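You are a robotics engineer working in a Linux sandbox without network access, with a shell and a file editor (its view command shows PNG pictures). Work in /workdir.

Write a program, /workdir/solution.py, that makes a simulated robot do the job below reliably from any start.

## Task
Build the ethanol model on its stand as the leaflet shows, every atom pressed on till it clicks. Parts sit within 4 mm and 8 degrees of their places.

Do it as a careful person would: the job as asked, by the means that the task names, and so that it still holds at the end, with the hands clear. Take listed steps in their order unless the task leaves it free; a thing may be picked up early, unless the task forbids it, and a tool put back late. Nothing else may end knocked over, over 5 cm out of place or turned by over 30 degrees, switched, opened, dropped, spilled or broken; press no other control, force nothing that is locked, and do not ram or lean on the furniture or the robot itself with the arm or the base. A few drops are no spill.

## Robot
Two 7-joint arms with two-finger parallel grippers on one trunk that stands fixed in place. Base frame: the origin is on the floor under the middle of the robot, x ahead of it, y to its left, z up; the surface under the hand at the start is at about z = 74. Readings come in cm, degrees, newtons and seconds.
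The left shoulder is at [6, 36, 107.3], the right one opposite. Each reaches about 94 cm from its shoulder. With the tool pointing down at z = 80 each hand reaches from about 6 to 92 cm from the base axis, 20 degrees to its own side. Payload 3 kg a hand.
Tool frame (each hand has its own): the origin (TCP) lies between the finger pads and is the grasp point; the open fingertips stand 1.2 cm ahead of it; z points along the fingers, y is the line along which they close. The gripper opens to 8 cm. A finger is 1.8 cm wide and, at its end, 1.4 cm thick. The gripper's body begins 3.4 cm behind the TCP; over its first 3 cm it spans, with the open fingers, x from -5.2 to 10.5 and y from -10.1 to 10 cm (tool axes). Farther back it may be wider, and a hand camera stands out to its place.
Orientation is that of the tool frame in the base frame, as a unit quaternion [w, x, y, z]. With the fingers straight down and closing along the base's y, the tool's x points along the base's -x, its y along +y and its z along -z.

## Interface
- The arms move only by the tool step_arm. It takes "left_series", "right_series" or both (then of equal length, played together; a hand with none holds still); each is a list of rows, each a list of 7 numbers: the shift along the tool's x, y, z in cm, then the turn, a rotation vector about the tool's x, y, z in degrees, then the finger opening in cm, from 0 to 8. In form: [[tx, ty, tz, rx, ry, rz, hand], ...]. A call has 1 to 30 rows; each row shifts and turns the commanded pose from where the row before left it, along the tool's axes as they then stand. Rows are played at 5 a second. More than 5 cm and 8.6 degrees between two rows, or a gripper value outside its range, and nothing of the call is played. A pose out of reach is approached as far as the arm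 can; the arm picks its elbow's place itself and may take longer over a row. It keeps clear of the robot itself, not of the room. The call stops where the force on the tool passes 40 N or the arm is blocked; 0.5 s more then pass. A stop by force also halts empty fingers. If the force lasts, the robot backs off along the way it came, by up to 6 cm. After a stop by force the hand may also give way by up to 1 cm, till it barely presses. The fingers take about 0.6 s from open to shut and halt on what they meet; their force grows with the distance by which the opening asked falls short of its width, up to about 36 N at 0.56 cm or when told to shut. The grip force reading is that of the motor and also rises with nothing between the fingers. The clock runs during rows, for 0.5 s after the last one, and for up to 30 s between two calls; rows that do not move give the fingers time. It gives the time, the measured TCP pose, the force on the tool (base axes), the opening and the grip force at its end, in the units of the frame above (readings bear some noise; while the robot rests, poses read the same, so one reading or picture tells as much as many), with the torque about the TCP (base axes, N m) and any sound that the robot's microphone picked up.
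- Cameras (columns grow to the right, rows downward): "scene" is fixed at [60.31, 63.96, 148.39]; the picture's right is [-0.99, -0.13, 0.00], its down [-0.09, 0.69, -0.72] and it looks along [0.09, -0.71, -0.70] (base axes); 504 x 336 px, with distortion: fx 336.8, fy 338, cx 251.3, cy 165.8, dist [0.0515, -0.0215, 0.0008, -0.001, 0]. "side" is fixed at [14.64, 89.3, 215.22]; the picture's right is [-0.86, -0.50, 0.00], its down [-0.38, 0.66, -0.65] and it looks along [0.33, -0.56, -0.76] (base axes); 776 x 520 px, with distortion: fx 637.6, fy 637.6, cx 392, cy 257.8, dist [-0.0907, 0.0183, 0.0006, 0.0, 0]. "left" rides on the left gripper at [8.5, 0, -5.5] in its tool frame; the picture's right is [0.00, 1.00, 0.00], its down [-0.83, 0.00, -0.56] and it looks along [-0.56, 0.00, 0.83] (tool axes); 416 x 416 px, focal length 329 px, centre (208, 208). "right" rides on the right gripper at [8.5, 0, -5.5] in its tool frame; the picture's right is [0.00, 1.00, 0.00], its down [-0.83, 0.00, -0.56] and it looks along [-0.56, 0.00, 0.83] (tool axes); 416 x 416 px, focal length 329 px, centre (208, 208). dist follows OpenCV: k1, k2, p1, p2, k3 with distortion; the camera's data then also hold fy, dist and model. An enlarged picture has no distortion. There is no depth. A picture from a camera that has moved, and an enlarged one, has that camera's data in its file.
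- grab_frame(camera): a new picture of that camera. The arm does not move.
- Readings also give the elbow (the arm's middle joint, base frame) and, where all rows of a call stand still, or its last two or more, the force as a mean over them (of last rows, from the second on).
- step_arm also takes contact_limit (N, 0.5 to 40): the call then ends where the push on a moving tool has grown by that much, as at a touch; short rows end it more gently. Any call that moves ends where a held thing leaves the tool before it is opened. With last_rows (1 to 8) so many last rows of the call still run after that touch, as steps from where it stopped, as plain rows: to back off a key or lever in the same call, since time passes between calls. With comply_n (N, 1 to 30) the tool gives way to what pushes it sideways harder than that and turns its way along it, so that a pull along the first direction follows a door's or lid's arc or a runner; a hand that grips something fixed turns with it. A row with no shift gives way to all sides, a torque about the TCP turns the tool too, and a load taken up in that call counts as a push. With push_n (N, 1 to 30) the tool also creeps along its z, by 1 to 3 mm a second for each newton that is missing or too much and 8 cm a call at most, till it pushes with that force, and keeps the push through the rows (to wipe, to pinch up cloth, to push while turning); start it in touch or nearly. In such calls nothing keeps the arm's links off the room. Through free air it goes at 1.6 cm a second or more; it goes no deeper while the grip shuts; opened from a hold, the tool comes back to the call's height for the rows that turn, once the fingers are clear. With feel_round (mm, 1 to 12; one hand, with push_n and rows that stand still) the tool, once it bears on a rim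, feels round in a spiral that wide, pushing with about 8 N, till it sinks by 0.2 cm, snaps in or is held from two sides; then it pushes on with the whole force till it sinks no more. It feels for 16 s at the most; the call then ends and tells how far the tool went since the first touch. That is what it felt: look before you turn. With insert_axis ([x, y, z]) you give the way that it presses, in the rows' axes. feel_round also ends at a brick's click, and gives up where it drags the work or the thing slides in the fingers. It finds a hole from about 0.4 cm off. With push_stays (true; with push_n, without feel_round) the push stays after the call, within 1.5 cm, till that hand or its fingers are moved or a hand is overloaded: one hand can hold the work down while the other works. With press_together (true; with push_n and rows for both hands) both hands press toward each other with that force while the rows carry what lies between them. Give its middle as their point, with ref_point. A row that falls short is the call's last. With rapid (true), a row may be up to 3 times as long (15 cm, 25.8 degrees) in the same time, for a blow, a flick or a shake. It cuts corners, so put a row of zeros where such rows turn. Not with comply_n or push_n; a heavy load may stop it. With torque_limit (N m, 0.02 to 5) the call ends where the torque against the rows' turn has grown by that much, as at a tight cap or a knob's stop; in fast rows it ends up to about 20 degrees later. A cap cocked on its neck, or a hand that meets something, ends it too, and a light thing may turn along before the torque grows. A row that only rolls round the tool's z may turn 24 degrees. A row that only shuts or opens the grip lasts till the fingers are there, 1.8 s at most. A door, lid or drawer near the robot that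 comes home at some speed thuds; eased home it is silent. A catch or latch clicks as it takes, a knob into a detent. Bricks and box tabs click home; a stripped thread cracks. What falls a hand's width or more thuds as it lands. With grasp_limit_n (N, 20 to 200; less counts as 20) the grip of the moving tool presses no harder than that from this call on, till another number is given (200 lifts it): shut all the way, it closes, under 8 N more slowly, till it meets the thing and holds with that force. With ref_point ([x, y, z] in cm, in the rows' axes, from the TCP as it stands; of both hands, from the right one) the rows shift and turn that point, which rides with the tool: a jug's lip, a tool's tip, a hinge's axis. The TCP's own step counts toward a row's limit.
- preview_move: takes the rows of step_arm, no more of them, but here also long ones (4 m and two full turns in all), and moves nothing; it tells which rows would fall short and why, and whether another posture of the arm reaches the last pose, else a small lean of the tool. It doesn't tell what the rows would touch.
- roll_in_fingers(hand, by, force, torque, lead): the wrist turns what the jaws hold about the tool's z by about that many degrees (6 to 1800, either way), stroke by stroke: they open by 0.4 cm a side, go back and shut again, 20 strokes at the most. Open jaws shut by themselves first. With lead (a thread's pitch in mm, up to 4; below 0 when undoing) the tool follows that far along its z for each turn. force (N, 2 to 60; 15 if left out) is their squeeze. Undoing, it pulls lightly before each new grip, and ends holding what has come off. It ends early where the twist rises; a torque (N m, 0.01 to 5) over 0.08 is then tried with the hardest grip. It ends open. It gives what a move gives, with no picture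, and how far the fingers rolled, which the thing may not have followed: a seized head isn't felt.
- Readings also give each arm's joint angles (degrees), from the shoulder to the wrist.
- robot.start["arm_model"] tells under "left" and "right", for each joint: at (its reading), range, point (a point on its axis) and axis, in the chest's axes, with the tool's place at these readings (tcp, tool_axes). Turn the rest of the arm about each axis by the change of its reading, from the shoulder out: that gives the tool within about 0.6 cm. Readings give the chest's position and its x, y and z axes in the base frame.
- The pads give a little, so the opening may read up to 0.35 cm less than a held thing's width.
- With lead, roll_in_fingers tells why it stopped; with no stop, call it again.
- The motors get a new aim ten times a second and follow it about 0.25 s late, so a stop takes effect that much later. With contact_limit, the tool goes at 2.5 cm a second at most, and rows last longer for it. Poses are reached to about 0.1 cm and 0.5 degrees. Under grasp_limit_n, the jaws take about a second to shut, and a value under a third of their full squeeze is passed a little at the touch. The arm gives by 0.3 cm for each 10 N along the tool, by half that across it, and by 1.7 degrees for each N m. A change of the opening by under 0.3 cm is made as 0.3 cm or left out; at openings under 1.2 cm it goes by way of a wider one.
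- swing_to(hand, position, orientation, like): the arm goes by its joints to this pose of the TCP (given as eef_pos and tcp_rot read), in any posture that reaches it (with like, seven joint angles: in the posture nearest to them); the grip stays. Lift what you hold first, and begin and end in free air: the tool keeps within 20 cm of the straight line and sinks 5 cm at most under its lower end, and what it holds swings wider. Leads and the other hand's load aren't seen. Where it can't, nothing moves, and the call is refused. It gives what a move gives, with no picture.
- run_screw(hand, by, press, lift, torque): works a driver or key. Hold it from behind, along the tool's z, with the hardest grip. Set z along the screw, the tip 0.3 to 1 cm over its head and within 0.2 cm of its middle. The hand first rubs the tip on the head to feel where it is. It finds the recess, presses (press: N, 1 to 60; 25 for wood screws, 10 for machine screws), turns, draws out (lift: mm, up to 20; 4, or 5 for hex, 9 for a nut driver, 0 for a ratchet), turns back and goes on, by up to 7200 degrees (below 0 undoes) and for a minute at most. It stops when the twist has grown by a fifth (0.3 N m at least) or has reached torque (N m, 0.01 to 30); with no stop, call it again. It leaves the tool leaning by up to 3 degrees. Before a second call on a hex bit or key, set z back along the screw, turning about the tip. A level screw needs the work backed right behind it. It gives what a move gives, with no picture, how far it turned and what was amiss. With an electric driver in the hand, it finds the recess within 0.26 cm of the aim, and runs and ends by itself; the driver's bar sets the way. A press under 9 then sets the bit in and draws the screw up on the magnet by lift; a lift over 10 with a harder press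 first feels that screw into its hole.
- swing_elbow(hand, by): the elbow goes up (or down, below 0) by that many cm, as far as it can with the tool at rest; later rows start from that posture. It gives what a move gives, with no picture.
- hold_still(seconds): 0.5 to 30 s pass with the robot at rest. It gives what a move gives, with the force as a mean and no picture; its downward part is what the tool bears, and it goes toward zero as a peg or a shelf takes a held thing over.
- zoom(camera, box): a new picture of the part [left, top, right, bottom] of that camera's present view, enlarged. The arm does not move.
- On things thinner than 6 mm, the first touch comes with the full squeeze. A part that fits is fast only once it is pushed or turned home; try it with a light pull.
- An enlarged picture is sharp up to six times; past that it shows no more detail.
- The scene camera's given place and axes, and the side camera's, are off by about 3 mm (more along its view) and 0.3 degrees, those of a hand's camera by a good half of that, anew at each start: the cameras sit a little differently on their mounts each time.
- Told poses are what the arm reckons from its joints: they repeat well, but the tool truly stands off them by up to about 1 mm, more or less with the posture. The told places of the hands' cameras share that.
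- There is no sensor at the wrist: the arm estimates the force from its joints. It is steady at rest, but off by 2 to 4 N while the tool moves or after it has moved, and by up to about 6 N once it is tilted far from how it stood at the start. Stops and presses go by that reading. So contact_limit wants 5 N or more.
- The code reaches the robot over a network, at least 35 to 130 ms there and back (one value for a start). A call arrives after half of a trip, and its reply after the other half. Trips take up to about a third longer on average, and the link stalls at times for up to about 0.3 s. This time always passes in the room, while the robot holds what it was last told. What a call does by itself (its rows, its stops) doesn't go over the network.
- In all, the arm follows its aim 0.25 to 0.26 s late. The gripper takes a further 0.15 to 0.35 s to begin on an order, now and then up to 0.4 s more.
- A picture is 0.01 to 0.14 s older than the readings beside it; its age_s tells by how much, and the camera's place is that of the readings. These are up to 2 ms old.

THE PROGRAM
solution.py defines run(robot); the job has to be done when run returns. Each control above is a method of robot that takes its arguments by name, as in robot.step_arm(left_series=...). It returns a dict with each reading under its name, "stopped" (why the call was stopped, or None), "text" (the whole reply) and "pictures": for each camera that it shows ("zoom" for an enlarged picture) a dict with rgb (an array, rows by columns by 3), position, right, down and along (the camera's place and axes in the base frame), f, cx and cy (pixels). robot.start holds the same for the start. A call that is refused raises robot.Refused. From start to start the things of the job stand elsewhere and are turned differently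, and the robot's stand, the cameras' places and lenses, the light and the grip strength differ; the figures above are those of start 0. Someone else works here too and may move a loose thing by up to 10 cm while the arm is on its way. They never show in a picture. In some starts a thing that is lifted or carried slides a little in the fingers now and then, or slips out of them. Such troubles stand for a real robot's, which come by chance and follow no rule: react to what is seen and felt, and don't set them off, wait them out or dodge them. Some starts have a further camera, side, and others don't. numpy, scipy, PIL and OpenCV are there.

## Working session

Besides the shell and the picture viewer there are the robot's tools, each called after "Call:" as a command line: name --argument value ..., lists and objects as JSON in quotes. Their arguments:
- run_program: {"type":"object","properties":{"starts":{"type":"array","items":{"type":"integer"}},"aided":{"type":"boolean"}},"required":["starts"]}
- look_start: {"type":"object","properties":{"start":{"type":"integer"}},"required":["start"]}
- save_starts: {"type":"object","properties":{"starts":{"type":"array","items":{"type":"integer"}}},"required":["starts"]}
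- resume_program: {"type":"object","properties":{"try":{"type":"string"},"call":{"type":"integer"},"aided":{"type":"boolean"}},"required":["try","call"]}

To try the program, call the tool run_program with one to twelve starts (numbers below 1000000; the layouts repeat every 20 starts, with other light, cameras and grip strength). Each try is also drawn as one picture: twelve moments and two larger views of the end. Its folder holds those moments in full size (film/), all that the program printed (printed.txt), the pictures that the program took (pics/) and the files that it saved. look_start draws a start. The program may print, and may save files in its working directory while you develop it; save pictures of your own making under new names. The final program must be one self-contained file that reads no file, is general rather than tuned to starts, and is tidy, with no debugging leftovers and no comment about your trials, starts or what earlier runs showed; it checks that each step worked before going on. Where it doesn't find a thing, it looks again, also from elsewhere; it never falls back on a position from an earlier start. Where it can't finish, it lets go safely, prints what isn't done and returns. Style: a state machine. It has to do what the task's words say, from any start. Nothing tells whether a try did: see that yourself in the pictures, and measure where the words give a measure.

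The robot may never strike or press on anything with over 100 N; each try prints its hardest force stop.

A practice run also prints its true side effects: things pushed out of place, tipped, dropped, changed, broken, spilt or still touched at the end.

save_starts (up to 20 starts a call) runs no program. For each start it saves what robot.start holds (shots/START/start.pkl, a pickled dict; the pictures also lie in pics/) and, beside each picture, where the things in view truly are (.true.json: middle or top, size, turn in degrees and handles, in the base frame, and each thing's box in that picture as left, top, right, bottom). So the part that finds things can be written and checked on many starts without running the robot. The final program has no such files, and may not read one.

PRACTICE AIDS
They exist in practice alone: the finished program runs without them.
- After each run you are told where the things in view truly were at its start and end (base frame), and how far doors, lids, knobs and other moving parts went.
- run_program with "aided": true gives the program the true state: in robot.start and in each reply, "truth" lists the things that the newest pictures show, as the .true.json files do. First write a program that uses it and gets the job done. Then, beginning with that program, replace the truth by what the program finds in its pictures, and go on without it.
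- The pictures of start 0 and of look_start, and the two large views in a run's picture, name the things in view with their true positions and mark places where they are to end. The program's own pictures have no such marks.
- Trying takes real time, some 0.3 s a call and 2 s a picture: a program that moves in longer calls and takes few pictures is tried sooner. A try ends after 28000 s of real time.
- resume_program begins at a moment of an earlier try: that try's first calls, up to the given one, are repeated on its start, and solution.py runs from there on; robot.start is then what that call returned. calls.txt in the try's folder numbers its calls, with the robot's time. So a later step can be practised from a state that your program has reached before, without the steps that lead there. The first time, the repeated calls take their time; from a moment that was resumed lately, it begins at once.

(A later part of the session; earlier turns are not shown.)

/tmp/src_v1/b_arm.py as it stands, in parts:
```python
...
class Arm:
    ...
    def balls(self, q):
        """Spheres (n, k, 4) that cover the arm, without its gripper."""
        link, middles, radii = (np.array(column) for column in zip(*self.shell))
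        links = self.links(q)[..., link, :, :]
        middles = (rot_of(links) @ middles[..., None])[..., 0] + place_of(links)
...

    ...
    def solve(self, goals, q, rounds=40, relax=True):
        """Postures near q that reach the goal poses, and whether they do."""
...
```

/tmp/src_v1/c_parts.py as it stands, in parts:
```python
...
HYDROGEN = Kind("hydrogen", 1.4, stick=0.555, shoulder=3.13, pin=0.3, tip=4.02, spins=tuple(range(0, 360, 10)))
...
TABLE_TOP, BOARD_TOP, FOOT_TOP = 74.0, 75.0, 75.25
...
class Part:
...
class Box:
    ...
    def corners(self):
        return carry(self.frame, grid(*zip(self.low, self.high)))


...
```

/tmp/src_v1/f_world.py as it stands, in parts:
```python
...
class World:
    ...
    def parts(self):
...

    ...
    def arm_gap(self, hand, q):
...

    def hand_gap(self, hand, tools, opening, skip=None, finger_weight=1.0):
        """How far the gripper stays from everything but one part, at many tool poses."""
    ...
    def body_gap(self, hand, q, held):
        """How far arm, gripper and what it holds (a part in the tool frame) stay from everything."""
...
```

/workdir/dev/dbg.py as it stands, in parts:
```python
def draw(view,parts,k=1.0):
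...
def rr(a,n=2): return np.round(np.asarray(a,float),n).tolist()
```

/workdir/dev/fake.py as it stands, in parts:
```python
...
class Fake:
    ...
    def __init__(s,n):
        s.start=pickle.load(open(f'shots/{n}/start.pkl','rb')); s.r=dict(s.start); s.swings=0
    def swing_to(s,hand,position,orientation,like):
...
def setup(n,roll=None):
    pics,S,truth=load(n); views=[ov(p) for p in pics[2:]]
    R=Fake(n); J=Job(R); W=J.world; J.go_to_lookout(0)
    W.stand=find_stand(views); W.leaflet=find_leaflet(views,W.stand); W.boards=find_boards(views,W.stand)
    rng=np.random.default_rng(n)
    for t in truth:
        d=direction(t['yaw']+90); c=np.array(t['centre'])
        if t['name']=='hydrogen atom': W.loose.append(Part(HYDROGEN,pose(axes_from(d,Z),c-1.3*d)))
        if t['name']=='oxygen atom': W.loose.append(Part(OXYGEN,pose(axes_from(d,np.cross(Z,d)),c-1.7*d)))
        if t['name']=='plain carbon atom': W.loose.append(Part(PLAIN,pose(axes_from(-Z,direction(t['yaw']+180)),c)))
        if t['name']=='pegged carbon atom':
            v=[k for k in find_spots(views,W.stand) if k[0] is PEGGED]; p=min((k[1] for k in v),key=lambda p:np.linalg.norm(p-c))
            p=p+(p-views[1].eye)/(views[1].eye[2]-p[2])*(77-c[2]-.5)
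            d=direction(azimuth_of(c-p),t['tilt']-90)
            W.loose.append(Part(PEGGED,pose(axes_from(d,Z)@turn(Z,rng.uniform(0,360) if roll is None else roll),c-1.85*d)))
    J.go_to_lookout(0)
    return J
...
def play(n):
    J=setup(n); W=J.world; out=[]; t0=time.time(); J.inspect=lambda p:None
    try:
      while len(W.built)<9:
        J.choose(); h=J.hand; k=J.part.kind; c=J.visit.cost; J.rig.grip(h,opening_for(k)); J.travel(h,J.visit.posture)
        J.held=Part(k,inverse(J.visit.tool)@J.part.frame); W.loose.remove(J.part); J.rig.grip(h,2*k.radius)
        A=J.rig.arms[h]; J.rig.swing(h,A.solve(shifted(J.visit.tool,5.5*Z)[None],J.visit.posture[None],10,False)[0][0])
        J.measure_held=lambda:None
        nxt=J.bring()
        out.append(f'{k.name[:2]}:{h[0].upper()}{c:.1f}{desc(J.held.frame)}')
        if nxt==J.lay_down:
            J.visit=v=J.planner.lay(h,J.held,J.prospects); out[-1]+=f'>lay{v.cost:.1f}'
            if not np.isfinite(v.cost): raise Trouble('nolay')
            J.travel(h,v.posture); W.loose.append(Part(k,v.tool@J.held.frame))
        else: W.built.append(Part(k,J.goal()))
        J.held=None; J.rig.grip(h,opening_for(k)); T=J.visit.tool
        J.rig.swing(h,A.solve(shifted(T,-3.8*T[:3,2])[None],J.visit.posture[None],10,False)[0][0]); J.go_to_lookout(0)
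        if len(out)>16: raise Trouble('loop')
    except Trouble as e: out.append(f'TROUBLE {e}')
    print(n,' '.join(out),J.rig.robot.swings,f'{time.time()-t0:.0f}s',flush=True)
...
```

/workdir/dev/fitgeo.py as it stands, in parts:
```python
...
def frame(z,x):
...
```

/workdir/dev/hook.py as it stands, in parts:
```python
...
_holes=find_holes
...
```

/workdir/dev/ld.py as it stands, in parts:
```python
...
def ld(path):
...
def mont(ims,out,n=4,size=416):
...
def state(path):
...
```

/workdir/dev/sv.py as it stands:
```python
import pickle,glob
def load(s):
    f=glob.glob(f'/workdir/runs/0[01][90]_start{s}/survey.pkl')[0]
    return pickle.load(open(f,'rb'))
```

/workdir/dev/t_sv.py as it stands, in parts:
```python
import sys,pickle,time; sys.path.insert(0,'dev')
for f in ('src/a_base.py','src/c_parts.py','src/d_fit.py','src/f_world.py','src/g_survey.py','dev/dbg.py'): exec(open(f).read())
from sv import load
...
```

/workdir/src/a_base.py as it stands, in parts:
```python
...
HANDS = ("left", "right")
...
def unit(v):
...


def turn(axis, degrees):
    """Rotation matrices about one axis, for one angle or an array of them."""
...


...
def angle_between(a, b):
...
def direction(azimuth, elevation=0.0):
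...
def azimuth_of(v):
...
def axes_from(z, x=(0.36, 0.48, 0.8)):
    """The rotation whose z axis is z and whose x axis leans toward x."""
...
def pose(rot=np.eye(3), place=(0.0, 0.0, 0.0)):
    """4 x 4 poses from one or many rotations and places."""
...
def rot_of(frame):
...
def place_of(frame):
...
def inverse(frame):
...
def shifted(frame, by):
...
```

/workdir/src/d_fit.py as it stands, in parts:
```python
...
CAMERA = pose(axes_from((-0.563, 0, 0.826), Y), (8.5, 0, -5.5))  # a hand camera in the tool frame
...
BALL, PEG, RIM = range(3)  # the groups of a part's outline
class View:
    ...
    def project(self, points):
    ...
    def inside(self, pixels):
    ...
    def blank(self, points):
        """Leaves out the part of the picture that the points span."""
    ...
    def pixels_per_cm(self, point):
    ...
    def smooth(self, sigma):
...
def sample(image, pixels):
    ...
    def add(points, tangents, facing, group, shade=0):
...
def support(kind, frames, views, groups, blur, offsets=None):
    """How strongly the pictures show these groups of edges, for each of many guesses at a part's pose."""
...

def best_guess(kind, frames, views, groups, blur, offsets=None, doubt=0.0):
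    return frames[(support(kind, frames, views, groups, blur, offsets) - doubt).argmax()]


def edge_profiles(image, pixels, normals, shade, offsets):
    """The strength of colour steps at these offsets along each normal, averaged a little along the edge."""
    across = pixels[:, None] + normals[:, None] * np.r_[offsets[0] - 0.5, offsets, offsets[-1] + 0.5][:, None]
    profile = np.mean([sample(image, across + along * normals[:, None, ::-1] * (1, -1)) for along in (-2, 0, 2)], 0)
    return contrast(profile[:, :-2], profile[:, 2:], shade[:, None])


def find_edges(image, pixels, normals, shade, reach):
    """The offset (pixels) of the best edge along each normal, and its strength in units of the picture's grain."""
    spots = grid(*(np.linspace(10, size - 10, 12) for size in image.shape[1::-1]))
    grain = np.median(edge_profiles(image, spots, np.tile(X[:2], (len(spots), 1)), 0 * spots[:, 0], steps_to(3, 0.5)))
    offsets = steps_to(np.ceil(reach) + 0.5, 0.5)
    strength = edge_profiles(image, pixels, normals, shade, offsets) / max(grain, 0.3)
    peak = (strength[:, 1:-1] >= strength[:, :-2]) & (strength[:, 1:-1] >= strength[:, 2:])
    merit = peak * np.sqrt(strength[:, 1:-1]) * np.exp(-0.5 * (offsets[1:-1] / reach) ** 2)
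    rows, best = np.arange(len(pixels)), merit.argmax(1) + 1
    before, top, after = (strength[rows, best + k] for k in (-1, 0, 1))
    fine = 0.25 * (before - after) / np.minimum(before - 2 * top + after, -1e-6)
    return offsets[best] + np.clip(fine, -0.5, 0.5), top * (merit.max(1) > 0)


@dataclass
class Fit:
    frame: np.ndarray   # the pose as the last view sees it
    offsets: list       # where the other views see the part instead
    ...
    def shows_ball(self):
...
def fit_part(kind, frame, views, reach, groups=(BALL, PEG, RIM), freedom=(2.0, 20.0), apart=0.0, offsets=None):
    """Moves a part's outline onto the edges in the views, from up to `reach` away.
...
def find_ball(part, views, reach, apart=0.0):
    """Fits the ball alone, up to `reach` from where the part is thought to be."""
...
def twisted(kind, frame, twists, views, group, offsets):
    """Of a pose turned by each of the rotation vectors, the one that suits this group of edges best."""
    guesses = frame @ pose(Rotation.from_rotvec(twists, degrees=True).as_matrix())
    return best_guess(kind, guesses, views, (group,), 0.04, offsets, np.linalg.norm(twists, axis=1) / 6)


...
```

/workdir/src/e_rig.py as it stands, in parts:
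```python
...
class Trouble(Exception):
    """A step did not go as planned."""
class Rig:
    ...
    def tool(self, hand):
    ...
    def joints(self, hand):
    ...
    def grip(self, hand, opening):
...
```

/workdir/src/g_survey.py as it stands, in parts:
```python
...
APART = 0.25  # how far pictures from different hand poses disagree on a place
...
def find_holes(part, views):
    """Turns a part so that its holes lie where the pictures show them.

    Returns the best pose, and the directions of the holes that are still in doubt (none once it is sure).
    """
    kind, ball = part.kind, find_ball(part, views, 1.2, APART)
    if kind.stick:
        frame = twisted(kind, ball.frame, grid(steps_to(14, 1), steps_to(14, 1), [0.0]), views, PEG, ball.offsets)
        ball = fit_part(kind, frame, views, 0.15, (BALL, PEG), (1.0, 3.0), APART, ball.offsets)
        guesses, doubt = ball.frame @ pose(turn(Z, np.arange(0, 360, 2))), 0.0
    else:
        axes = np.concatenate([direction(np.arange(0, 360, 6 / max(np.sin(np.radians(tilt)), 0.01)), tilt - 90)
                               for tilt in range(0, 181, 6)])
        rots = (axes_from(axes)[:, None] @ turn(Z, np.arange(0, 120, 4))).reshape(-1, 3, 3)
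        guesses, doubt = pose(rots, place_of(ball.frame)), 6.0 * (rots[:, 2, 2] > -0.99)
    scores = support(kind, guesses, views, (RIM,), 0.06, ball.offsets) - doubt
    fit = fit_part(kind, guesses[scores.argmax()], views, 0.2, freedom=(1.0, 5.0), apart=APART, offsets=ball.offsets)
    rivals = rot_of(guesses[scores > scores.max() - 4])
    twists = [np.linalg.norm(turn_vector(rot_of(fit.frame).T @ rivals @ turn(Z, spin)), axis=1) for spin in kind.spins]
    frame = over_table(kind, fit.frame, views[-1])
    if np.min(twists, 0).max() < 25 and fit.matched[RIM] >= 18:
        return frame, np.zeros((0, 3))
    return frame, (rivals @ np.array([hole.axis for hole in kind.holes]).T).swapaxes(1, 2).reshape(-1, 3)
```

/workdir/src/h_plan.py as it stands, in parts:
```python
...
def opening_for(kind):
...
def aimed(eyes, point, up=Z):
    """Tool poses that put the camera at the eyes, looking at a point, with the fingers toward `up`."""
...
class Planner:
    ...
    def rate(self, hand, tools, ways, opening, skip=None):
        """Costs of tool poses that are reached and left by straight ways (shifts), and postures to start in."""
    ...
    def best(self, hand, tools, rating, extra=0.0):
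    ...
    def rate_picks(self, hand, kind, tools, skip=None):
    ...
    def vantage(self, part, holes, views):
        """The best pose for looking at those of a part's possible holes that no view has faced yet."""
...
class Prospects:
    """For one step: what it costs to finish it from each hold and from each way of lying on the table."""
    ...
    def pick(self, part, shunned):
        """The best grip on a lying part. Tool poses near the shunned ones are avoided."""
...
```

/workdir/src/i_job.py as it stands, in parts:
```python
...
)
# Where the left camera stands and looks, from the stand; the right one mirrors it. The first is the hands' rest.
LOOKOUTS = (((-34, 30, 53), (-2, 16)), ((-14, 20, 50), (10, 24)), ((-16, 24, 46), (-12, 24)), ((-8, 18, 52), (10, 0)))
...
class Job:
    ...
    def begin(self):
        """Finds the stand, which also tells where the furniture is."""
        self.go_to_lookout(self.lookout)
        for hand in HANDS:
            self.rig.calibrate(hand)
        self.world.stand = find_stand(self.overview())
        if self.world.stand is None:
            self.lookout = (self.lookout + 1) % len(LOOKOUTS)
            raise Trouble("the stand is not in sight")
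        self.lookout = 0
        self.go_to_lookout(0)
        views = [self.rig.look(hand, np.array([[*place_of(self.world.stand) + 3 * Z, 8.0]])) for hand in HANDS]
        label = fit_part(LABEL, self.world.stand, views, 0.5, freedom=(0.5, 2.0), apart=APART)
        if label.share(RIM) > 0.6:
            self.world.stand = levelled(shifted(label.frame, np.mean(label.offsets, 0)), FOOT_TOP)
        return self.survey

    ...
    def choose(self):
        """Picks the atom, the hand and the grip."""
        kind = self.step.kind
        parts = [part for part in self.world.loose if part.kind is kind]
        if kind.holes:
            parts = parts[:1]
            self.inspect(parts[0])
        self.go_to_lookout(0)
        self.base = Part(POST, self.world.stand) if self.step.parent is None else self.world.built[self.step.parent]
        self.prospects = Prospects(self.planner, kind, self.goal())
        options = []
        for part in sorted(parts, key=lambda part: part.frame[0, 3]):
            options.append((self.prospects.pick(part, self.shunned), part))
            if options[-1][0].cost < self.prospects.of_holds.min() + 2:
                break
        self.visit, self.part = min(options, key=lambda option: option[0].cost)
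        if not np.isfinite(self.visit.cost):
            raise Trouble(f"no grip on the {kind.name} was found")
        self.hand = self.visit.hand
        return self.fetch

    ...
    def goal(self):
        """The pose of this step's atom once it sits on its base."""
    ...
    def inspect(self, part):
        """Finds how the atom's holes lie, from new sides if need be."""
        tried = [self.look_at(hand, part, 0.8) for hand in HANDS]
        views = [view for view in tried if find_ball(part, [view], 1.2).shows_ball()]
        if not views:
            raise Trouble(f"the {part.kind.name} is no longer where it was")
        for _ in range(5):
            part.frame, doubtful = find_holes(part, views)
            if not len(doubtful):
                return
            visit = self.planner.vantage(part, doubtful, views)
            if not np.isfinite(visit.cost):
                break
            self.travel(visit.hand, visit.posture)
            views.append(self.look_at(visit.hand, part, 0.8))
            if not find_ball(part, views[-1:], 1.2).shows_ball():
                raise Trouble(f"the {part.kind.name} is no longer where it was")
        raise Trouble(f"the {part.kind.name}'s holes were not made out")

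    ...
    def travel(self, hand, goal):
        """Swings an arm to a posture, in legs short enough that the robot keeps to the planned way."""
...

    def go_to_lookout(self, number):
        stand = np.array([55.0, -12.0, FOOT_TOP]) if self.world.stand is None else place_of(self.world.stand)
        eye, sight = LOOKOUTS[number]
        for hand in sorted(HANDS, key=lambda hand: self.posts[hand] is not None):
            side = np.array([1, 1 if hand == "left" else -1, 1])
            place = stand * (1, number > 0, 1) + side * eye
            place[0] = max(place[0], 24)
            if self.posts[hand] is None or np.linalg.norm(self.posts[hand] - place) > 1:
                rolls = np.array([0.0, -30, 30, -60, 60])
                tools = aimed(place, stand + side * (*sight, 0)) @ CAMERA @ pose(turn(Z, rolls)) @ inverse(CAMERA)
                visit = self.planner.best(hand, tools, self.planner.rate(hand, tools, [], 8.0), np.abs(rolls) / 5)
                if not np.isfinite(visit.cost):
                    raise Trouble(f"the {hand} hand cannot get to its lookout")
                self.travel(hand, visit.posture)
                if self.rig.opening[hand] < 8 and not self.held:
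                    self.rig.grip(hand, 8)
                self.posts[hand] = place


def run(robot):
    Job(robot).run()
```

View /tmp/m.png

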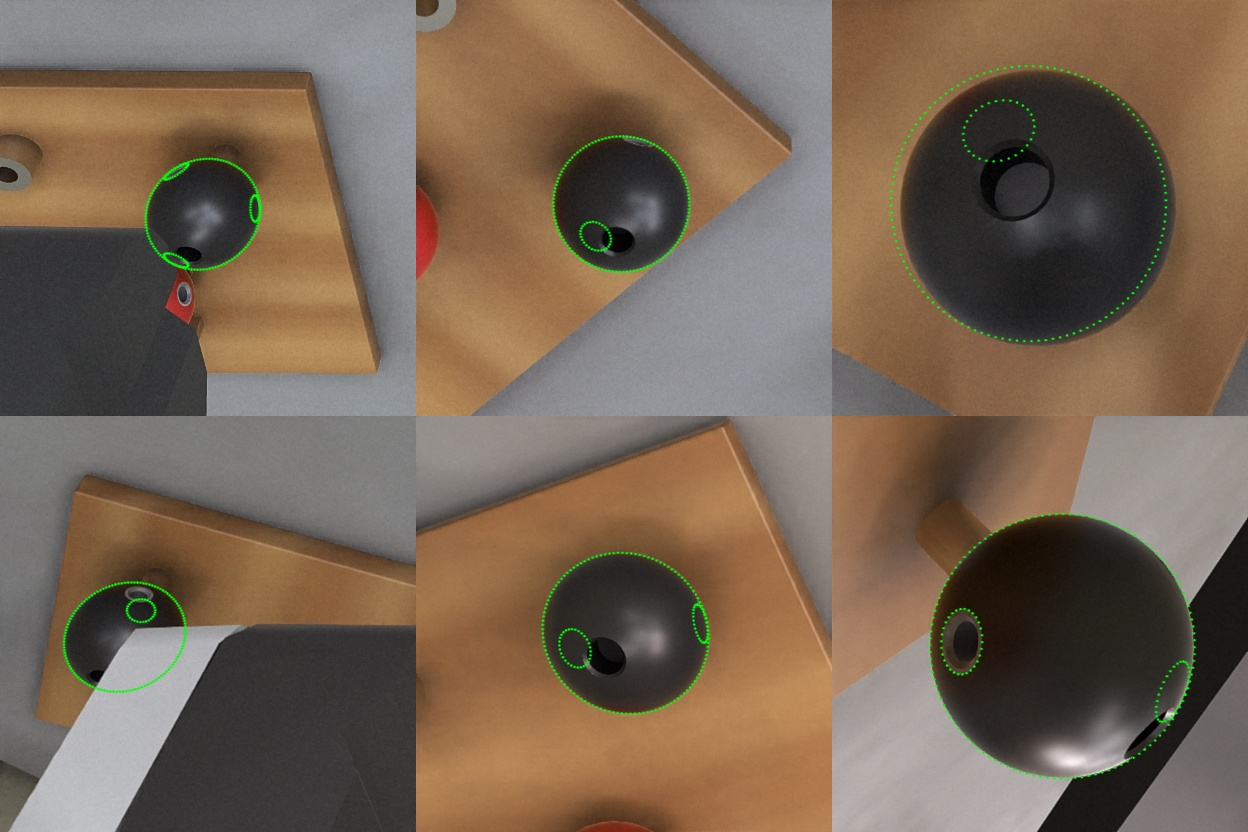

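```bash
cd /workdir && python3 - <<'EOF'
p='src/d_fit.py'; s=open(p).read()
s=s.replace('''def best_guess(kind, frames, views, groups, blur, offsets=None, doubt=0.0):
    return frames[(support(kind, frames, views, groups, blur, offsets) - doubt).argmax()]
''','''def best_guess(kind, frames, views, groups, blur, offsets=None, doubt=0.0):
    return frames[(support(kind, frames, views, groups, blur, offsets) - doubt).argmax()]


def hole_support(kind, rots, middles, views):
    """How well the pictures show a ball's holes, for each of many guesses at its rotation.

    A ring must be paler than the ball round it and than its bore; an opening must be darker than the ball.
    """
    total = np.zeros(len(rots))
    for view, middle in zip(views, middles):
        light = np.log(view.smooth(0.02 * view.pixels_per_cm(middle))[..., 1:].sum(-1) + 10)
        for hole in kind.holes:
            axes = rots @ hole.axis
            cells = np.rint(np.c_[azimuth_of(axes), 90 - angle_between(axes, Z)] / 1.5) @ (1, 1j)
            cells, which = np.unique(cells, return_inverse=True)
            axes = direction(1.5 * cells.real, 1.5 * cells.imag)[:, None]
            spokes = direction(np.arange(0, 360, 15)) @ axes_from(axes[:, 0]).swapaxes(1, 2)
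            outside = kind.radius * unit(kind.mouth * axes + (hole.rim + 0.13) * spokes)
            circles = (outside, kind.mouth * axes + (hole.rim - 0.09) * spokes, (kind.mouth - 0.12) * axes + 0.15 * spokes)
            pixels = [view.project(middle + circle) for circle in circles]
            ball, ring, bore = (sample(light, circle) for circle in pixels)
            merit = np.clip((ring - np.maximum(ball, bore)) / 0.3, 0, 1) - 0.3 if hole.shade > 0 else \\
                0.7 * np.clip((ball - ring) / 0.4, 0, 1) - 0.15
            facing = np.sum(unit(view.eye - middle - outside) * unit(outside), -1)
            total += np.sum(merit * np.clip(4 * facing - 0.6, 0, 1) * view.inside(pixels[0]), 1)[which]
    return total
''')
s=s.replace('''    return best_guess(kind, guesses, views, (group,), 0.04, offsets, np.linalg.norm(twists, axis=1) / 6)
''','''    if group == PEG:
        scores = support(kind, guesses, views, (PEG,), 0.04, offsets)
    else:
        scores = hole_support(kind, rot_of(guesses), place_of(frame) + offsets, views)
    return guesses[(scores - np.linalg.norm(twists, axis=1) / 6).argmax()]
''')
open(p,'w').write(s)
p='src/g_survey.py'; s=open(p).read()
a=s.index("        guesses, doubt = ball.frame @"); b=s.index("    twists = [np.linalg.norm")
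s=s[:a]+'''        rots = rot_of(ball.frame) @ turn(Z, np.arange(0, 360, 1.5))
    elif ball.frame[2, 3] > BOARD_TOP + kind.radius + 0.45:  # so high, it sits upright on the pin of its board
        rots = axes_from(-Z) @ turn(Z, np.arange(0, 120, 1.5))
    else:
        axes = np.concatenate([direction(np.arange(0, 360, 4 / max(np.sin(np.radians(tilt)), 0.01)), tilt - 90)
                               for tilt in range(0, 181, 4)])
        rots = (axes_from(axes)[:, None] @ turn(Z, np.arange(0, 120, 4))).reshape(-1, 3, 3)
    scores = hole_support(kind, rots, place_of(ball.frame) + ball.offsets, views)
    fit = fit_part(kind, pose(rots[scores.argmax()], place_of(ball.frame)), views, 0.12, freedom=(1.0, 2.0),
                   apart=APART, offsets=ball.offsets)
    rivals = rots[scores > scores.max() - 4]
'''+s[b:]
s=s.replace("if np.min(twists, 0).max() < 25 and fit.matched[RIM] >= 18:","if np.min(twists, 0).max() < 20 and scores.max() > 5:")
open(p,'w').write(s)
EOF
cat > dev/t_holes.py <<'EOF'
exec(open('/workdir/dev/ld.py').read())
import time
_h=hole_support; S=[0]
def hole_support(*a):
    S[0]=_h(*a); return S[0]
ims=[]; seen=set()
for run in sys.argv[1:]:
  for f in sorted(glob.glob(f'/workdir/runs/{run}*/f*_holes.pkl')):
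    k,vs,(fr,)=ld(f); key=(f.split('/')[-2],k.name,len(vs),tuple(np.round(place_of(fr)/3)))
    if key in seen: continue
    seen.add(key); p=Part(k,fr); t=time.time()
    for v in vs:
        for b in v.covers[:4]: v.blank(b.corners())
    vs=[v for v in vs if find_ball(p,[v],1.2).shows_ball()]
    fr,d=find_holes(p,vs); print(len(ims),f.split('/')[-2][:3]+f.split('/')[-2][9:],f.split('/')[-1][1:4],k.name[:3],len(vs),'x',rr(fr[:3,0]),'z',rr(fr[:3,2]),'doubt',len(d),'best',rr(S[0].max(),1),f'{time.time()-t:.0f}s'); ims.append(draw(vs[-1],[Part(k,fr)]))
mont(ims[:35],'/tmp/m.png',7,270)
EOF
python3 dev/t_holes.py 011 013 014
```

```text
0 0114 010 pla 2 x [0.9, -0.44, 0.03] z [0.03, -0.01, -1.0] doubt 0 best 28.4 1s
1 0114 026 pla 2 x [0.57, -0.82, 0.02] z [-0.01, -0.03, -1.0] doubt 0 best 30.9 1s
2 0114 033 pla 2 x [1.0, -0.05, 0.02] z [0.02, -0.02, -1.0] doubt 0 best 34.2 2s
3 0114 034 pla 3 x [1.0, -0.05, 0.01] z [0.0, -0.02, -1.0] doubt 0 best 56.4 2s
4 0114 040 pla 2 x [0.42, -0.61, 0.67] z [0.31, -0.6, -0.74] doubt 0 best 28.6 1s
5 0114 047 pla 2 x [0.78, 0.55, -0.29] z [-0.55, 0.39, -0.74] doubt 0 best 38.8 1s
6 0114 055 pla 2 x [-0.1, 0.86, -0.5] z [-0.48, -0.48, -0.74] doubt 44 best 25.9 1s
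7 0114 062 pla 2 x [0.75, 0.59, -0.32] z [-0.58, 0.34, -0.74] doubt 0 best 37.9 1s
8 0134 010 pla 2 x [0.9, -0.44, 0.03] z [0.03, -0.01, -1.0] doubt 0 best 27.5 1s
9 0134 035 peg 1 x [0.33, 0.92, -0.2] z [-0.94, 0.29, -0.2] doubt 96 best 1.4 1s
10 0134 036 peg 2 x [0.03, -0.69, -0.72] z [-0.92, 0.27, -0.29] doubt 0 best 39.4 1s
11 0134 065 peg 3 x [0.03, -0.69, -0.72] z [-0.92, 0.27, -0.3] doubt 0 best 58.5 2s
12 0134 086 oxy 2 x [-0.07, 1.0, 0.05] z [1.0, 0.07, 0.01] doubt 0 best 25.3 1s
13 0134 092 oxy 2 x [-0.31, 0.02, 0.95] z [-0.93, 0.19, -0.31] doubt 0 best 33.2 1s
14 0140 010 pla 2 x [0.42, -0.91, 0.03] z [0.02, -0.02, -1.0] doubt 0 best 34.1 1s
15 0141 011 pla 2 x [0.99, -0.1, 0.02] z [0.02, -0.03, -1.0] doubt 140 best 14.5 1s
16 0141 012 pla 3 x [0.99, -0.13, 0.0] z [-0.0, -0.03, -1.0] doubt 0 best 34.1 1s
17 0141 052 peg 1 x [-0.86, -0.47, -0.19] z [0.51, -0.81, -0.3] doubt 21 best 18.4 1s
18 0141 053 peg 2 x [0.44, 0.54, -0.71] z [0.51, -0.81, -0.3] doubt 0 best 35.2 1s
19 0141 060 oxy 1 x [-0.39, 0.92, 0.07] z [0.92, 0.39, 0.02] doubt 0 best 13.4 1s
20 0141 066 oxy 2 x [-0.15, -0.68, 0.72] z [-0.95, -0.1, -0.29] doubt 0 best 25.3 1s
21 01417 010 pla 1 x [0.99, 0.08, 0.06] z [0.07, -0.02, -1.0] doubt 412 best 11.4 1s
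22 01417 011 pla 2 x [0.99, -0.15, 0.03] z [0.03, 0.02, -1.0] doubt 0 best 29.5 1s
23 01417 012 pla 3 x [0.99, -0.16, 0.0] z [0.0, 0.01, -1.0] doubt 0 best 51.5 1s
24 01417 037 peg 2 x [-0.08, -0.53, 0.85] z [0.8, -0.54, -0.25] doubt 0 best 42.1 1s
25 01417 044 oxy 2 x [-0.36, 0.93, 0.05] z [0.93, 0.36, 0.01] doubt 0 best 28.1 1s
26 01417 053 oxy 2 x [-0.5, -0.47, 0.72] z [-0.85, 0.44, -0.3] doubt 0 best 22.2 1s
27 0143 013 pla 2 x [0.99, 0.14, 0.02] z [0.02, -0.02, -1.0] doubt 0 best 24.6 1s
28 0143 038 peg 2 x [0.18, -0.08, 0.98] z [0.62, 0.78, -0.05] doubt 0 best 17.2 1s
29 0143 039 peg 3 x [0.17, -0.09, 0.98] z [0.62, 0.78, -0.04] doubt 0 best 39.3 2s
30 0143 046 oxy 2 x [-0.61, 0.79, 0.05] z [0.79, 0.61, 0.01] doubt 0 best 19.8 1s
```

View /tmp/m.png

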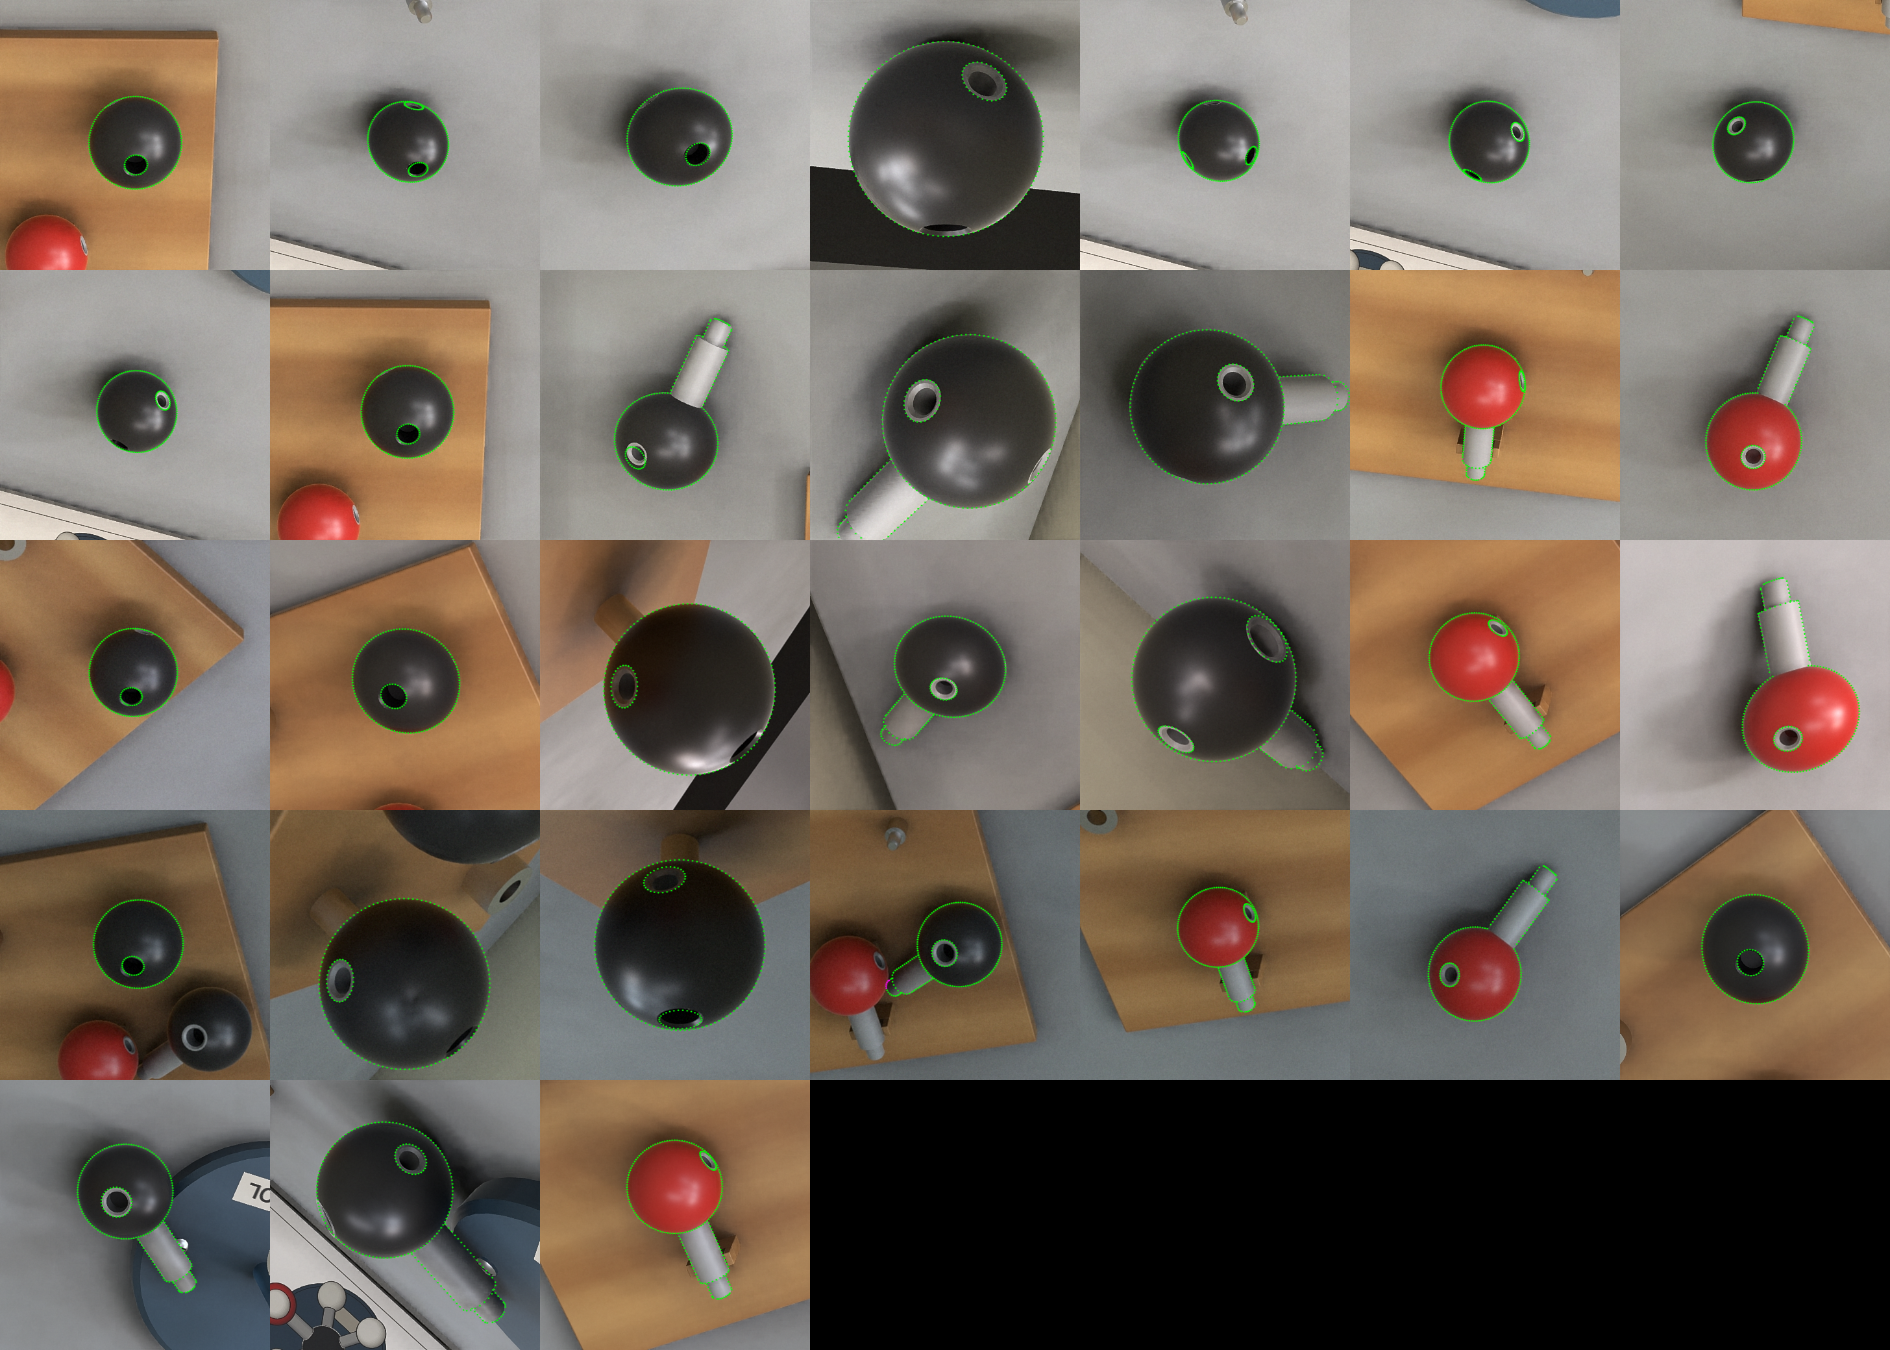

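```bash
cd /workdir && cat > /tmp/a.py <<'EOF'
exec(open('/workdir/dev/ld.py').read())
import time
J=state(f'/workdir/runs/014_start3/f050_state.pkl'); h='right'; W=J.world; A=J.rig.arms[h]; q0=J.rig.joints(h); q1=J.visit.posture
q=np.linspace(q0,q1,15); T=A.tool(q)
print(rr(W.arm_gap(h,q),0)); print(rr(W.hand_gap(h,T,4),0)); print(rr(W.body_gap(h,q,J.held),0)); print(rr(place_of(T)[::2],0))
for qq in (q0,q1):
  for d in ((0,0,5),(0,0,10),(0,0,20),(-3,0,10),(5,0,20),(5,0,30)):
    s,ok=A.solve(shifted(A.tool(qq),np.array(d))[None],qq[None],10,False); print(d,ok,rr(s[0],0),rr(W.arm_gap(h,s),1),rr(W.hand_gap(h,A.tool(s),4),1))
print(A.low,A.high)
EOF
python3 /tmp/a.py; cat > /tmp/b.py <<'EOF'
exec(open('/workdir/dev/ld.py').read())
J=state(f'/workdir/runs/014_start17/f075_state.pkl'); W=J.world; P=J.planner; part=W.loose[0]
print(rr(place_of(W.leaflet)),rr(azimuth_of(W.leaflet[:3,0])),rr(place_of(part.frame)),len(W.loose))
pr=Prospects(P,HYDROGEN,J.goal()); print(pr.of_holds.min(),[v.min() for v in pr.of_pressing.values()],np.isfinite(pr.of_laying).sum())
tools=part.frame@inverse(pr.holds); live=pr.possible&(tools[:,2,2]<-.5); tools=tools[live]
for h in HANDS:
    g=[W.hand_gap(h,shifted(tools,s),opening_for(HYDROGEN),part,3) for s in (0,-5.5*tools[:,:3,2],5.5*Z)]
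    print(h,[(x>.3).sum() for x in g],(np.min(g,0)>.3).sum(),np.min(g,0).max(), np.isfinite(P.rate_picks(h,HYDROGEN,tools,part)[0]).sum())
EOF
python3 /tmp/b.py
```

```text
[9.0, 10.0, 10.0, 8.0, 4.0, 0.0, -3.0, -3.0, -1.0, 3.0, 7.0, 10.0, 13.0, 13.0, 12.0]
[6.0, 6.0, 6.0, 2.0, -0.0, -0.0, -2.0, -4.0, -3.0, -3.0, -1.0, 1.0, 3.0, 6.0, 6.0]
[6.0, 5.0, 5.0, 2.0, -0.0, -0.0, -3.0, -4.0, -3.0, -3.0, -1.0, 1.0, 3.0, 5.0, 5.0]
[[46.0, -35.0, 83.0], [45.0, -29.0, 83.0], [44.0, -24.0, 82.0], [43.0, -19.0, 82.0], [41.0, -14.0, 82.0], [38.0, -8.0, 82.0], [34.0, -3.0, 82.0], [30.0, 2.0, 82.0]]
(0, 0, 5) [ True] [3.0, 3.0, -1.0, 146.0, -5.0, 47.0, 10.0] [8.4] [11.0]
(0, 0, 10) [ True] [3.0, -4.0, -0.0, 144.0, -4.0, 55.0, 9.0] [8.3] [11.0]
(0, 0, 20) [ True] [3.0, -14.0, -0.0, 138.0, -4.0, 71.0, 8.0] [8.0] [11.0]
(-3, 0, 10) [ True] [3.0, -9.0, -0.0, 150.0, -4.0, 55.0, 9.0] [8.1] [11.0]
(5, 0, 20) [ True] [3.0, -5.0, -0.0, 129.0, -4.0, 72.0, 8.0] [8.2] [11.0]
(5, 0, 30) [ True] [3.0, -10.0, -0.0, 118.0, -4.0, 87.0, 7.0] [8.1] [11.0]
(0, 0, 5) [ True] [71.0, 11.0, -1.0, 142.0, -67.0, 52.0, -42.0] [11.5] [10.4]
(0, 0, 10) [ True] [71.0, 3.0, 0.0, 144.0, -62.0, 55.0, -49.0] [11.3] [14.8]
(0, 0, 20) [ True] [72.0, -10.0, 1.0, 142.0, -54.0, 63.0, -62.0] [6.6] [2.8]
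(-3, 0, 10) [ True] [73.0, 2.0, 2.0, 145.0, -59.0, 57.0, -47.0] [10.8] [14.8]
(5, 0, 20) [ True] [68.0, -7.0, -2.0, 140.0, -57.0, 59.0, -65.0] [3.9] [1.4]
(5, 0, 30) [ True] [70.0, -15.0, -2.0, 134.0, -52.0, 69.0, -76.0] [-0.2] [-0.4]
[-164.  -99. -164.    6. -164.  -33. -209.] [164.  99. 164. 174. 164. 135. 119.]
[87.99, -2.48, 74.0] -3.58 [71.49, 2.47, 76.7] 1
0.39635887068814224 [np.float64(inf), np.float64(0.39635887068814224)] 2412
left [np.int64(42), np.int64(369), np.int64(435)] 16 1.7179650046364543 0
right [np.int64(42), np.int64(369), np.int64(435)] 16 1.7179650046364543 0
```

```bash
cd /workdir && python3 - <<'EOF'
p='src/i_job.py'; s=open(p).read()
a=s.index("# Where the left camera stands"); b=s.index("HOVER = ")
s=s[:a]+'''# Where the left camera stands (x from the stand, y and z in the base frame), and the spot beside the stand
# that it looks at. The right camera mirrors it.
LOOKOUTS = (((-34, 30, 128), (-2, 16)), ((-14, 22, 125), (10, 24)), ((-16, 26, 121), (-12, 24)), ((-8, 18, 127), (10, 0)))
ASIDE = ((-50, 38, 152), (0, 30))  # there a hand is out of the other one's way
'''+s[b:]
a=s.index("    def go_to_lookout"); b=s.index("def run(robot)")
s=s[:a]+'''    def take_posts(self, eye, sight):
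        """Brings both hands to a lookout, the working one first."""
        stand = np.array([55.0, -12.0, FOOT_TOP]) if self.world.stand is None else place_of(self.world.stand)
        for hand in sorted(HANDS, key=lambda hand: self.posts[hand] is not None):
            side = np.array([1, 1 if hand == "left" else -1, 1])
            place = side * (max(stand[0] + eye[0], 24), *eye[1:])
            if self.posts[hand] is None or np.linalg.norm(self.posts[hand] - place) > 1:
                rolls = np.array([0.0, -30, 30, -60, 60])
                tools = aimed(place, stand + side * (*sight, 0)) @ CAMERA @ pose(turn(Z, rolls)) @ inverse(CAMERA)
                visit = self.planner.best(hand, tools, self.planner.rate(hand, tools, [], 8.0), np.abs(rolls) / 5)
                if not np.isfinite(visit.cost):
                    raise Trouble(f"the {hand} hand cannot get to its lookout")
                self.travel(hand, visit.posture)
                if self.rig.opening[hand] < 8 and not self.held:
                    self.rig.grip(hand, 8)
                self.posts[hand] = place


'''+s[b:]
s=s.replace('''            self.inspect(parts[0])
        self.go_to_lookout(0)
''','''            self.inspect(parts[0])
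        self.take_posts(*ASIDE)
''')
s=s.replace("self.go_to_lookout(self.lookout)","self.take_posts(*LOOKOUTS[self.lookout])").replace("self.go_to_lookout(0)","self.take_posts(*LOOKOUTS[0])")
s=s.replace('''        for part in sorted(parts, key=lambda part: part.frame[0, 3]):
            options.append((self.prospects.pick(part, self.shunned), part))
            if options[-1][0].cost < self.prospects.of_holds.min() + 2:
                break
''','''        # Those near the stand go first, before the model grows over them.
        for part in sorted(parts, key=lambda part: np.linalg.norm(place_of(part.frame) - place_of(self.world.stand))):
            options.append((self.prospects.pick(part, self.shunned), part))
            if options[-1][0].cost < self.prospects.of_holds.min() + 4:
                break
''')
s=s.replace('''            visit = self.planner.vantage(part, doubtful, views)
''','''            self.take_posts(*ASIDE)
            visit = self.planner.vantage(part, doubtful, views)
''')
open(p,'w').write(s)
p='dev/fake.py'; s=open(p).read()
s=s.replace("J.go_to_lookout(0)","J.take_posts(*LOOKOUTS[0])").replace("J.measure_held=lambda:None","J.sight_held=lambda:True")
s=s.replace("s.r=dict(s.start); s.swings=0","s.r=dict(s.start); s.r['text']=''; s.swings=0")
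open(p,'w').write(s)
EOF
cat > /tmp/a.py <<'EOF'
import sys; sys.argv=['x']; __name__='m'
exec(open('dev/fake.py').read())
for n in (0,1,3):
    J=setup(n)
    for post in LOOKOUTS+(ASIDE,):
        try: J.take_posts(*post); print(n,[rr(J.rig.joints(h),0) for h in HANDS],rr(J.rig.arms['left'].balls(J.rig.joints('left')[None])[0][2,:3],0))
        except Trouble as e: print(n,post,e)
EOF
python3 /tmp/a.py | sed 's/\.0//g'
```

```text
0 [[15, -25, -0, 122, 1, 81, -20], [7, -22, 2, 119, 1, 86, -1]] [-1, 33, 139]
0 [[14, 20, 0, 73, -0, 95, 0], [9, 16, 0, 80, 3, 90, 32]] [23, 26, 134]
0 [[22, 10, -1, 96, -15, 89, -45], [-2, 7, 0, 101, 20, 87, 52]] [17, 26, 137]
0 [[22, 33, -0, 50, -1, 99, -34], [4, 32, 4, 57, 26, 98, 35]] [27, 22, 129]
0 [[0, -32, 0, 87, 0, 125, -17], [-14, -31, 5, 86, 3, 126, -8]] [-4, 31, 139]
1 [[24, -53, 1, 140, 1, 91, -17], [14, -49, -1, 138, 1, 96, 10]] [-15, 40, 133]
1 [[28, -26, -0, 127, -0, 83, -6], [11, -35, 2, 134, 3, 82, 51]] [-2, 35, 139]
1 [[32, -36, 3, 141, -6, 82, -43], [-7, -48, 3, 150, 17, 83, 68]] [-7, 38, 137]
1 [[33, -19, -0, 117, 2, 78, -31], [21, -10, -0, 109, 5, 95, 20]] [1, 33, 140]
1 [[-8, -46, 14, 100, -6, 117, -74], [-9, -33, -11, 91, 14, 130, 39]] [-11, 27, 134]
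3 [[24, -53, 1, 140, 1, 91, -17], [14, -49, -1, 138, 1, 96, 10]] [-15, 40, 133]
3 [[27, -32, -1, 132, 1, 88, 12], [11, -38, 5, 136, 7, 87, 36]] [-5, 36, 138]
3 [[35, -37, 4, 143, -8, 92, -30], [-3, -48, -1, 152, 19, 92, 51]] [-8, 39, 137]
3 [[36, -22, 0, 121, -1, 84, -19], [22, -19, -1, 120, 15, 90, 17]] [-0, 35, 140]
3 [[-14, -44, 17, 99, -10, 122, -73], [-30, -47, 25, 102, -13, 119, -75]] [-9, 25, 135]
```

```bash
cd /workdir && sed -i 's/^ASIDE = ((-50, 38, 152), (0, 30))/ASIDE = ((-20, 38, 152), (50, 45))/' src/i_job.py && sed -i 's/for post in LOOKOUTS+(ASIDE,)/for post in (ASIDE,)/; s/for n in (0,1,3)/for n in (0,1,3,4,17,12)/' /tmp/a.py && python3 /tmp/a.py | sed 's/\.0//g'; (python3 dev/fake.py 0 18 17 19 1 3 12 14 2 5 > /tmp/fake_a.txt 2>&1 &) ; OMP_NUM_THREADS=1 timeout 550 python3 dev/fake.py 6 7 8 9 10 11 13 15 16 4 > /tmp/fake_b.txt 2>&1; cat /tmp/fake_a.txt /tmp/fake_b.txt
```

```text
0 [[14, 0, 0, 69, -34, 94, -44], [16, 8, -3, 58, -37, 103, -36]] [13, 29, 139]
1 [[-2, -28, -0, 84, 2, 115, -10], [-12, -28, 2, 85, -1, 114, 9]] [-1, 31, 139]
3 [[-1, -34, -2, 89, -1, 117, -3], [-11, -34, 1, 89, 0, 117, 3]] [-5, 31, 138]
4 [[-1, -20, -1, 78, -0, 114, -3], [-13, -20, 5, 78, 1, 113, 4]] [3, 31, 140]
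17 [[-3, -0, 0, 57, 1, 115, -3], [-4, -1, 0, 58, -1, 115, 7]] [14, 31, 139]
12 [[-4, -27, 0, 84, 1, 115, -5], [-16, -27, 5, 84, 2, 114, 2]] [-1, 30, 139]
0 pl:R1.3p20s0 hy:R4.1p70s10 hy:R5.7p60s20 hy:R7.9p40s30 pe:R2.4p30s10 ox:R14.8p70s-40>lay13.0 ox:R6.5p20s10 TROUBLE no grip on the hydrogen was found 93 61s
18 pl:R1.9p20s0 hy:R2.1p90s0 hy:R2.1p80s0 hy:R2.3p90s0 pe:R4.0p30s-20 ox:R13.2p70s-40>lay9.6 ox:R4.1p30s10 hy:R2.1p80s0 hy:R2.1p80s0 hy:R2.7p70s0 146 72s
17 pl:R1.5p20s0 hy:R2.2p80s-10 hy:R2.9p90s20 hy:R2.3p90s-0 pe:R3.8p30s10 ox:R12.0p-90s40>lay7.9 ox:R4.8p30s20 hy:R2.8p80s-0 hy:R2.4p80s-0 hy:R4.1p60s10 147 68s
19 pl:R1.9p10s0 hy:R1.9p90s-0 hy:R2.2p80s-0 hy:R2.3p90s-0 pe:R4.5p40s-30 ox:R12.1p-100s40>lay8.8 ox:R5.3p30s20 hy:R2.5p70s-0 hy:R2.3p80s-0 hy:R3.9p60s10 144 89s
1 pl:R2.9p20s-10 hy:R1.8p90s-0 hy:R1.8p90s-0 hy:R2.5p90s10 pe:R6.5p30s-30 ox:R10.9p-100s40>lay6.4 TROUBLE no free way was found for the right arm 64 56s
3 pl:R3.5p30s0 hy:R1.9p90s0 hy:R1.8p90s0 hy:R2.3p90s-10 pe:R7.8p40s30 ox:R11.4p-110s40>lay7.2 TROUBLE no free way was found for the right arm 63 61s
12 pl:R2.1p10s-10 hy:R1.8p90s0 hy:R1.8p90s0 hy:R2.5p90s0 pe:R6.0p50s20 ox:R10.8p-100s40>lay6.9 ox:R3.5p30s20 hy:R2.0p80s0 hy:R4.2p60s30 hy:R5.3p50s30 122 104s
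6 pl:R3.0p30s-10 hy:R1.8p90s0 hy:R1.8p90s0 hy:R2.5p90s-10 pe:R5.3p60s-30 ox:R11.2p-110s40>lay6.7 TROUBLE no free way was found for the right arm 75 53s
7 pl:R2.1p20s-10 hy:R2.4p90s10 hy:R1.9p90s-0 hy:R2.7p90s-10 pe:R8.3p60s30 ox:R10.6p-100s40>lay6.8 ox:R3.7p40s20 hy:R2.2p80s0 hy:R2.2p90s-0 hy:R2.3p80s0 134 90s
8 pl:R3.3p30s-10 hy:R1.9p90s-0 hy:R1.9p90s-0 hy:R3.0p90s10 pe:R3.7p50s-0 ox:R11.8p-110s40>lay6.6 TROUBLE no free way was found for the right arm 75 49s
9 pl:R2.1p10s-10 hy:R1.8p90s-0 hy:R1.9p90s-0 hy:R2.5p90s-10 pe:R5.8p20s20 ox:R10.6p-100s40>lay6.4 ox:R3.4p30s20 hy:R2.1p80s-0 hy:R2.2p80s-10 hy:R2.4p80s-0 116 82s
10 pl:R2.1p10s-10 hy:R1.9p90s-0 hy:R1.8p90s-0 hy:R2.3p90s-0 pe:R5.6p40s20 ox:R10.7p-100s40>lay7.3 ox:R3.8p40s20 hy:R2.0p80s0 hy:R2.1p80s-10 hy:R2.3p80s0 118 88s
11 pl:R2.1p10s-10 hy:R1.8p90s-0 hy:R2.0p80s-0 hy:R2.3p90s-0 pe:R4.0p30s-30 ox:R11.0p-100s40>lay6.8 TROUBLE no free way was found for the right arm 72 58s
13 pl:R3.0p20s-10 hy:R1.8p90s-0 hy:R1.9p90s-0 hy:R2.7p90s10 pe:R11.8p60s20 ox:R11.0p-100s40>lay6.9 ox:R3.3p30s20 hy:R2.2p80s0 hy:R2.5p80s-10 hy:R2.6p80s10 138 84s
```

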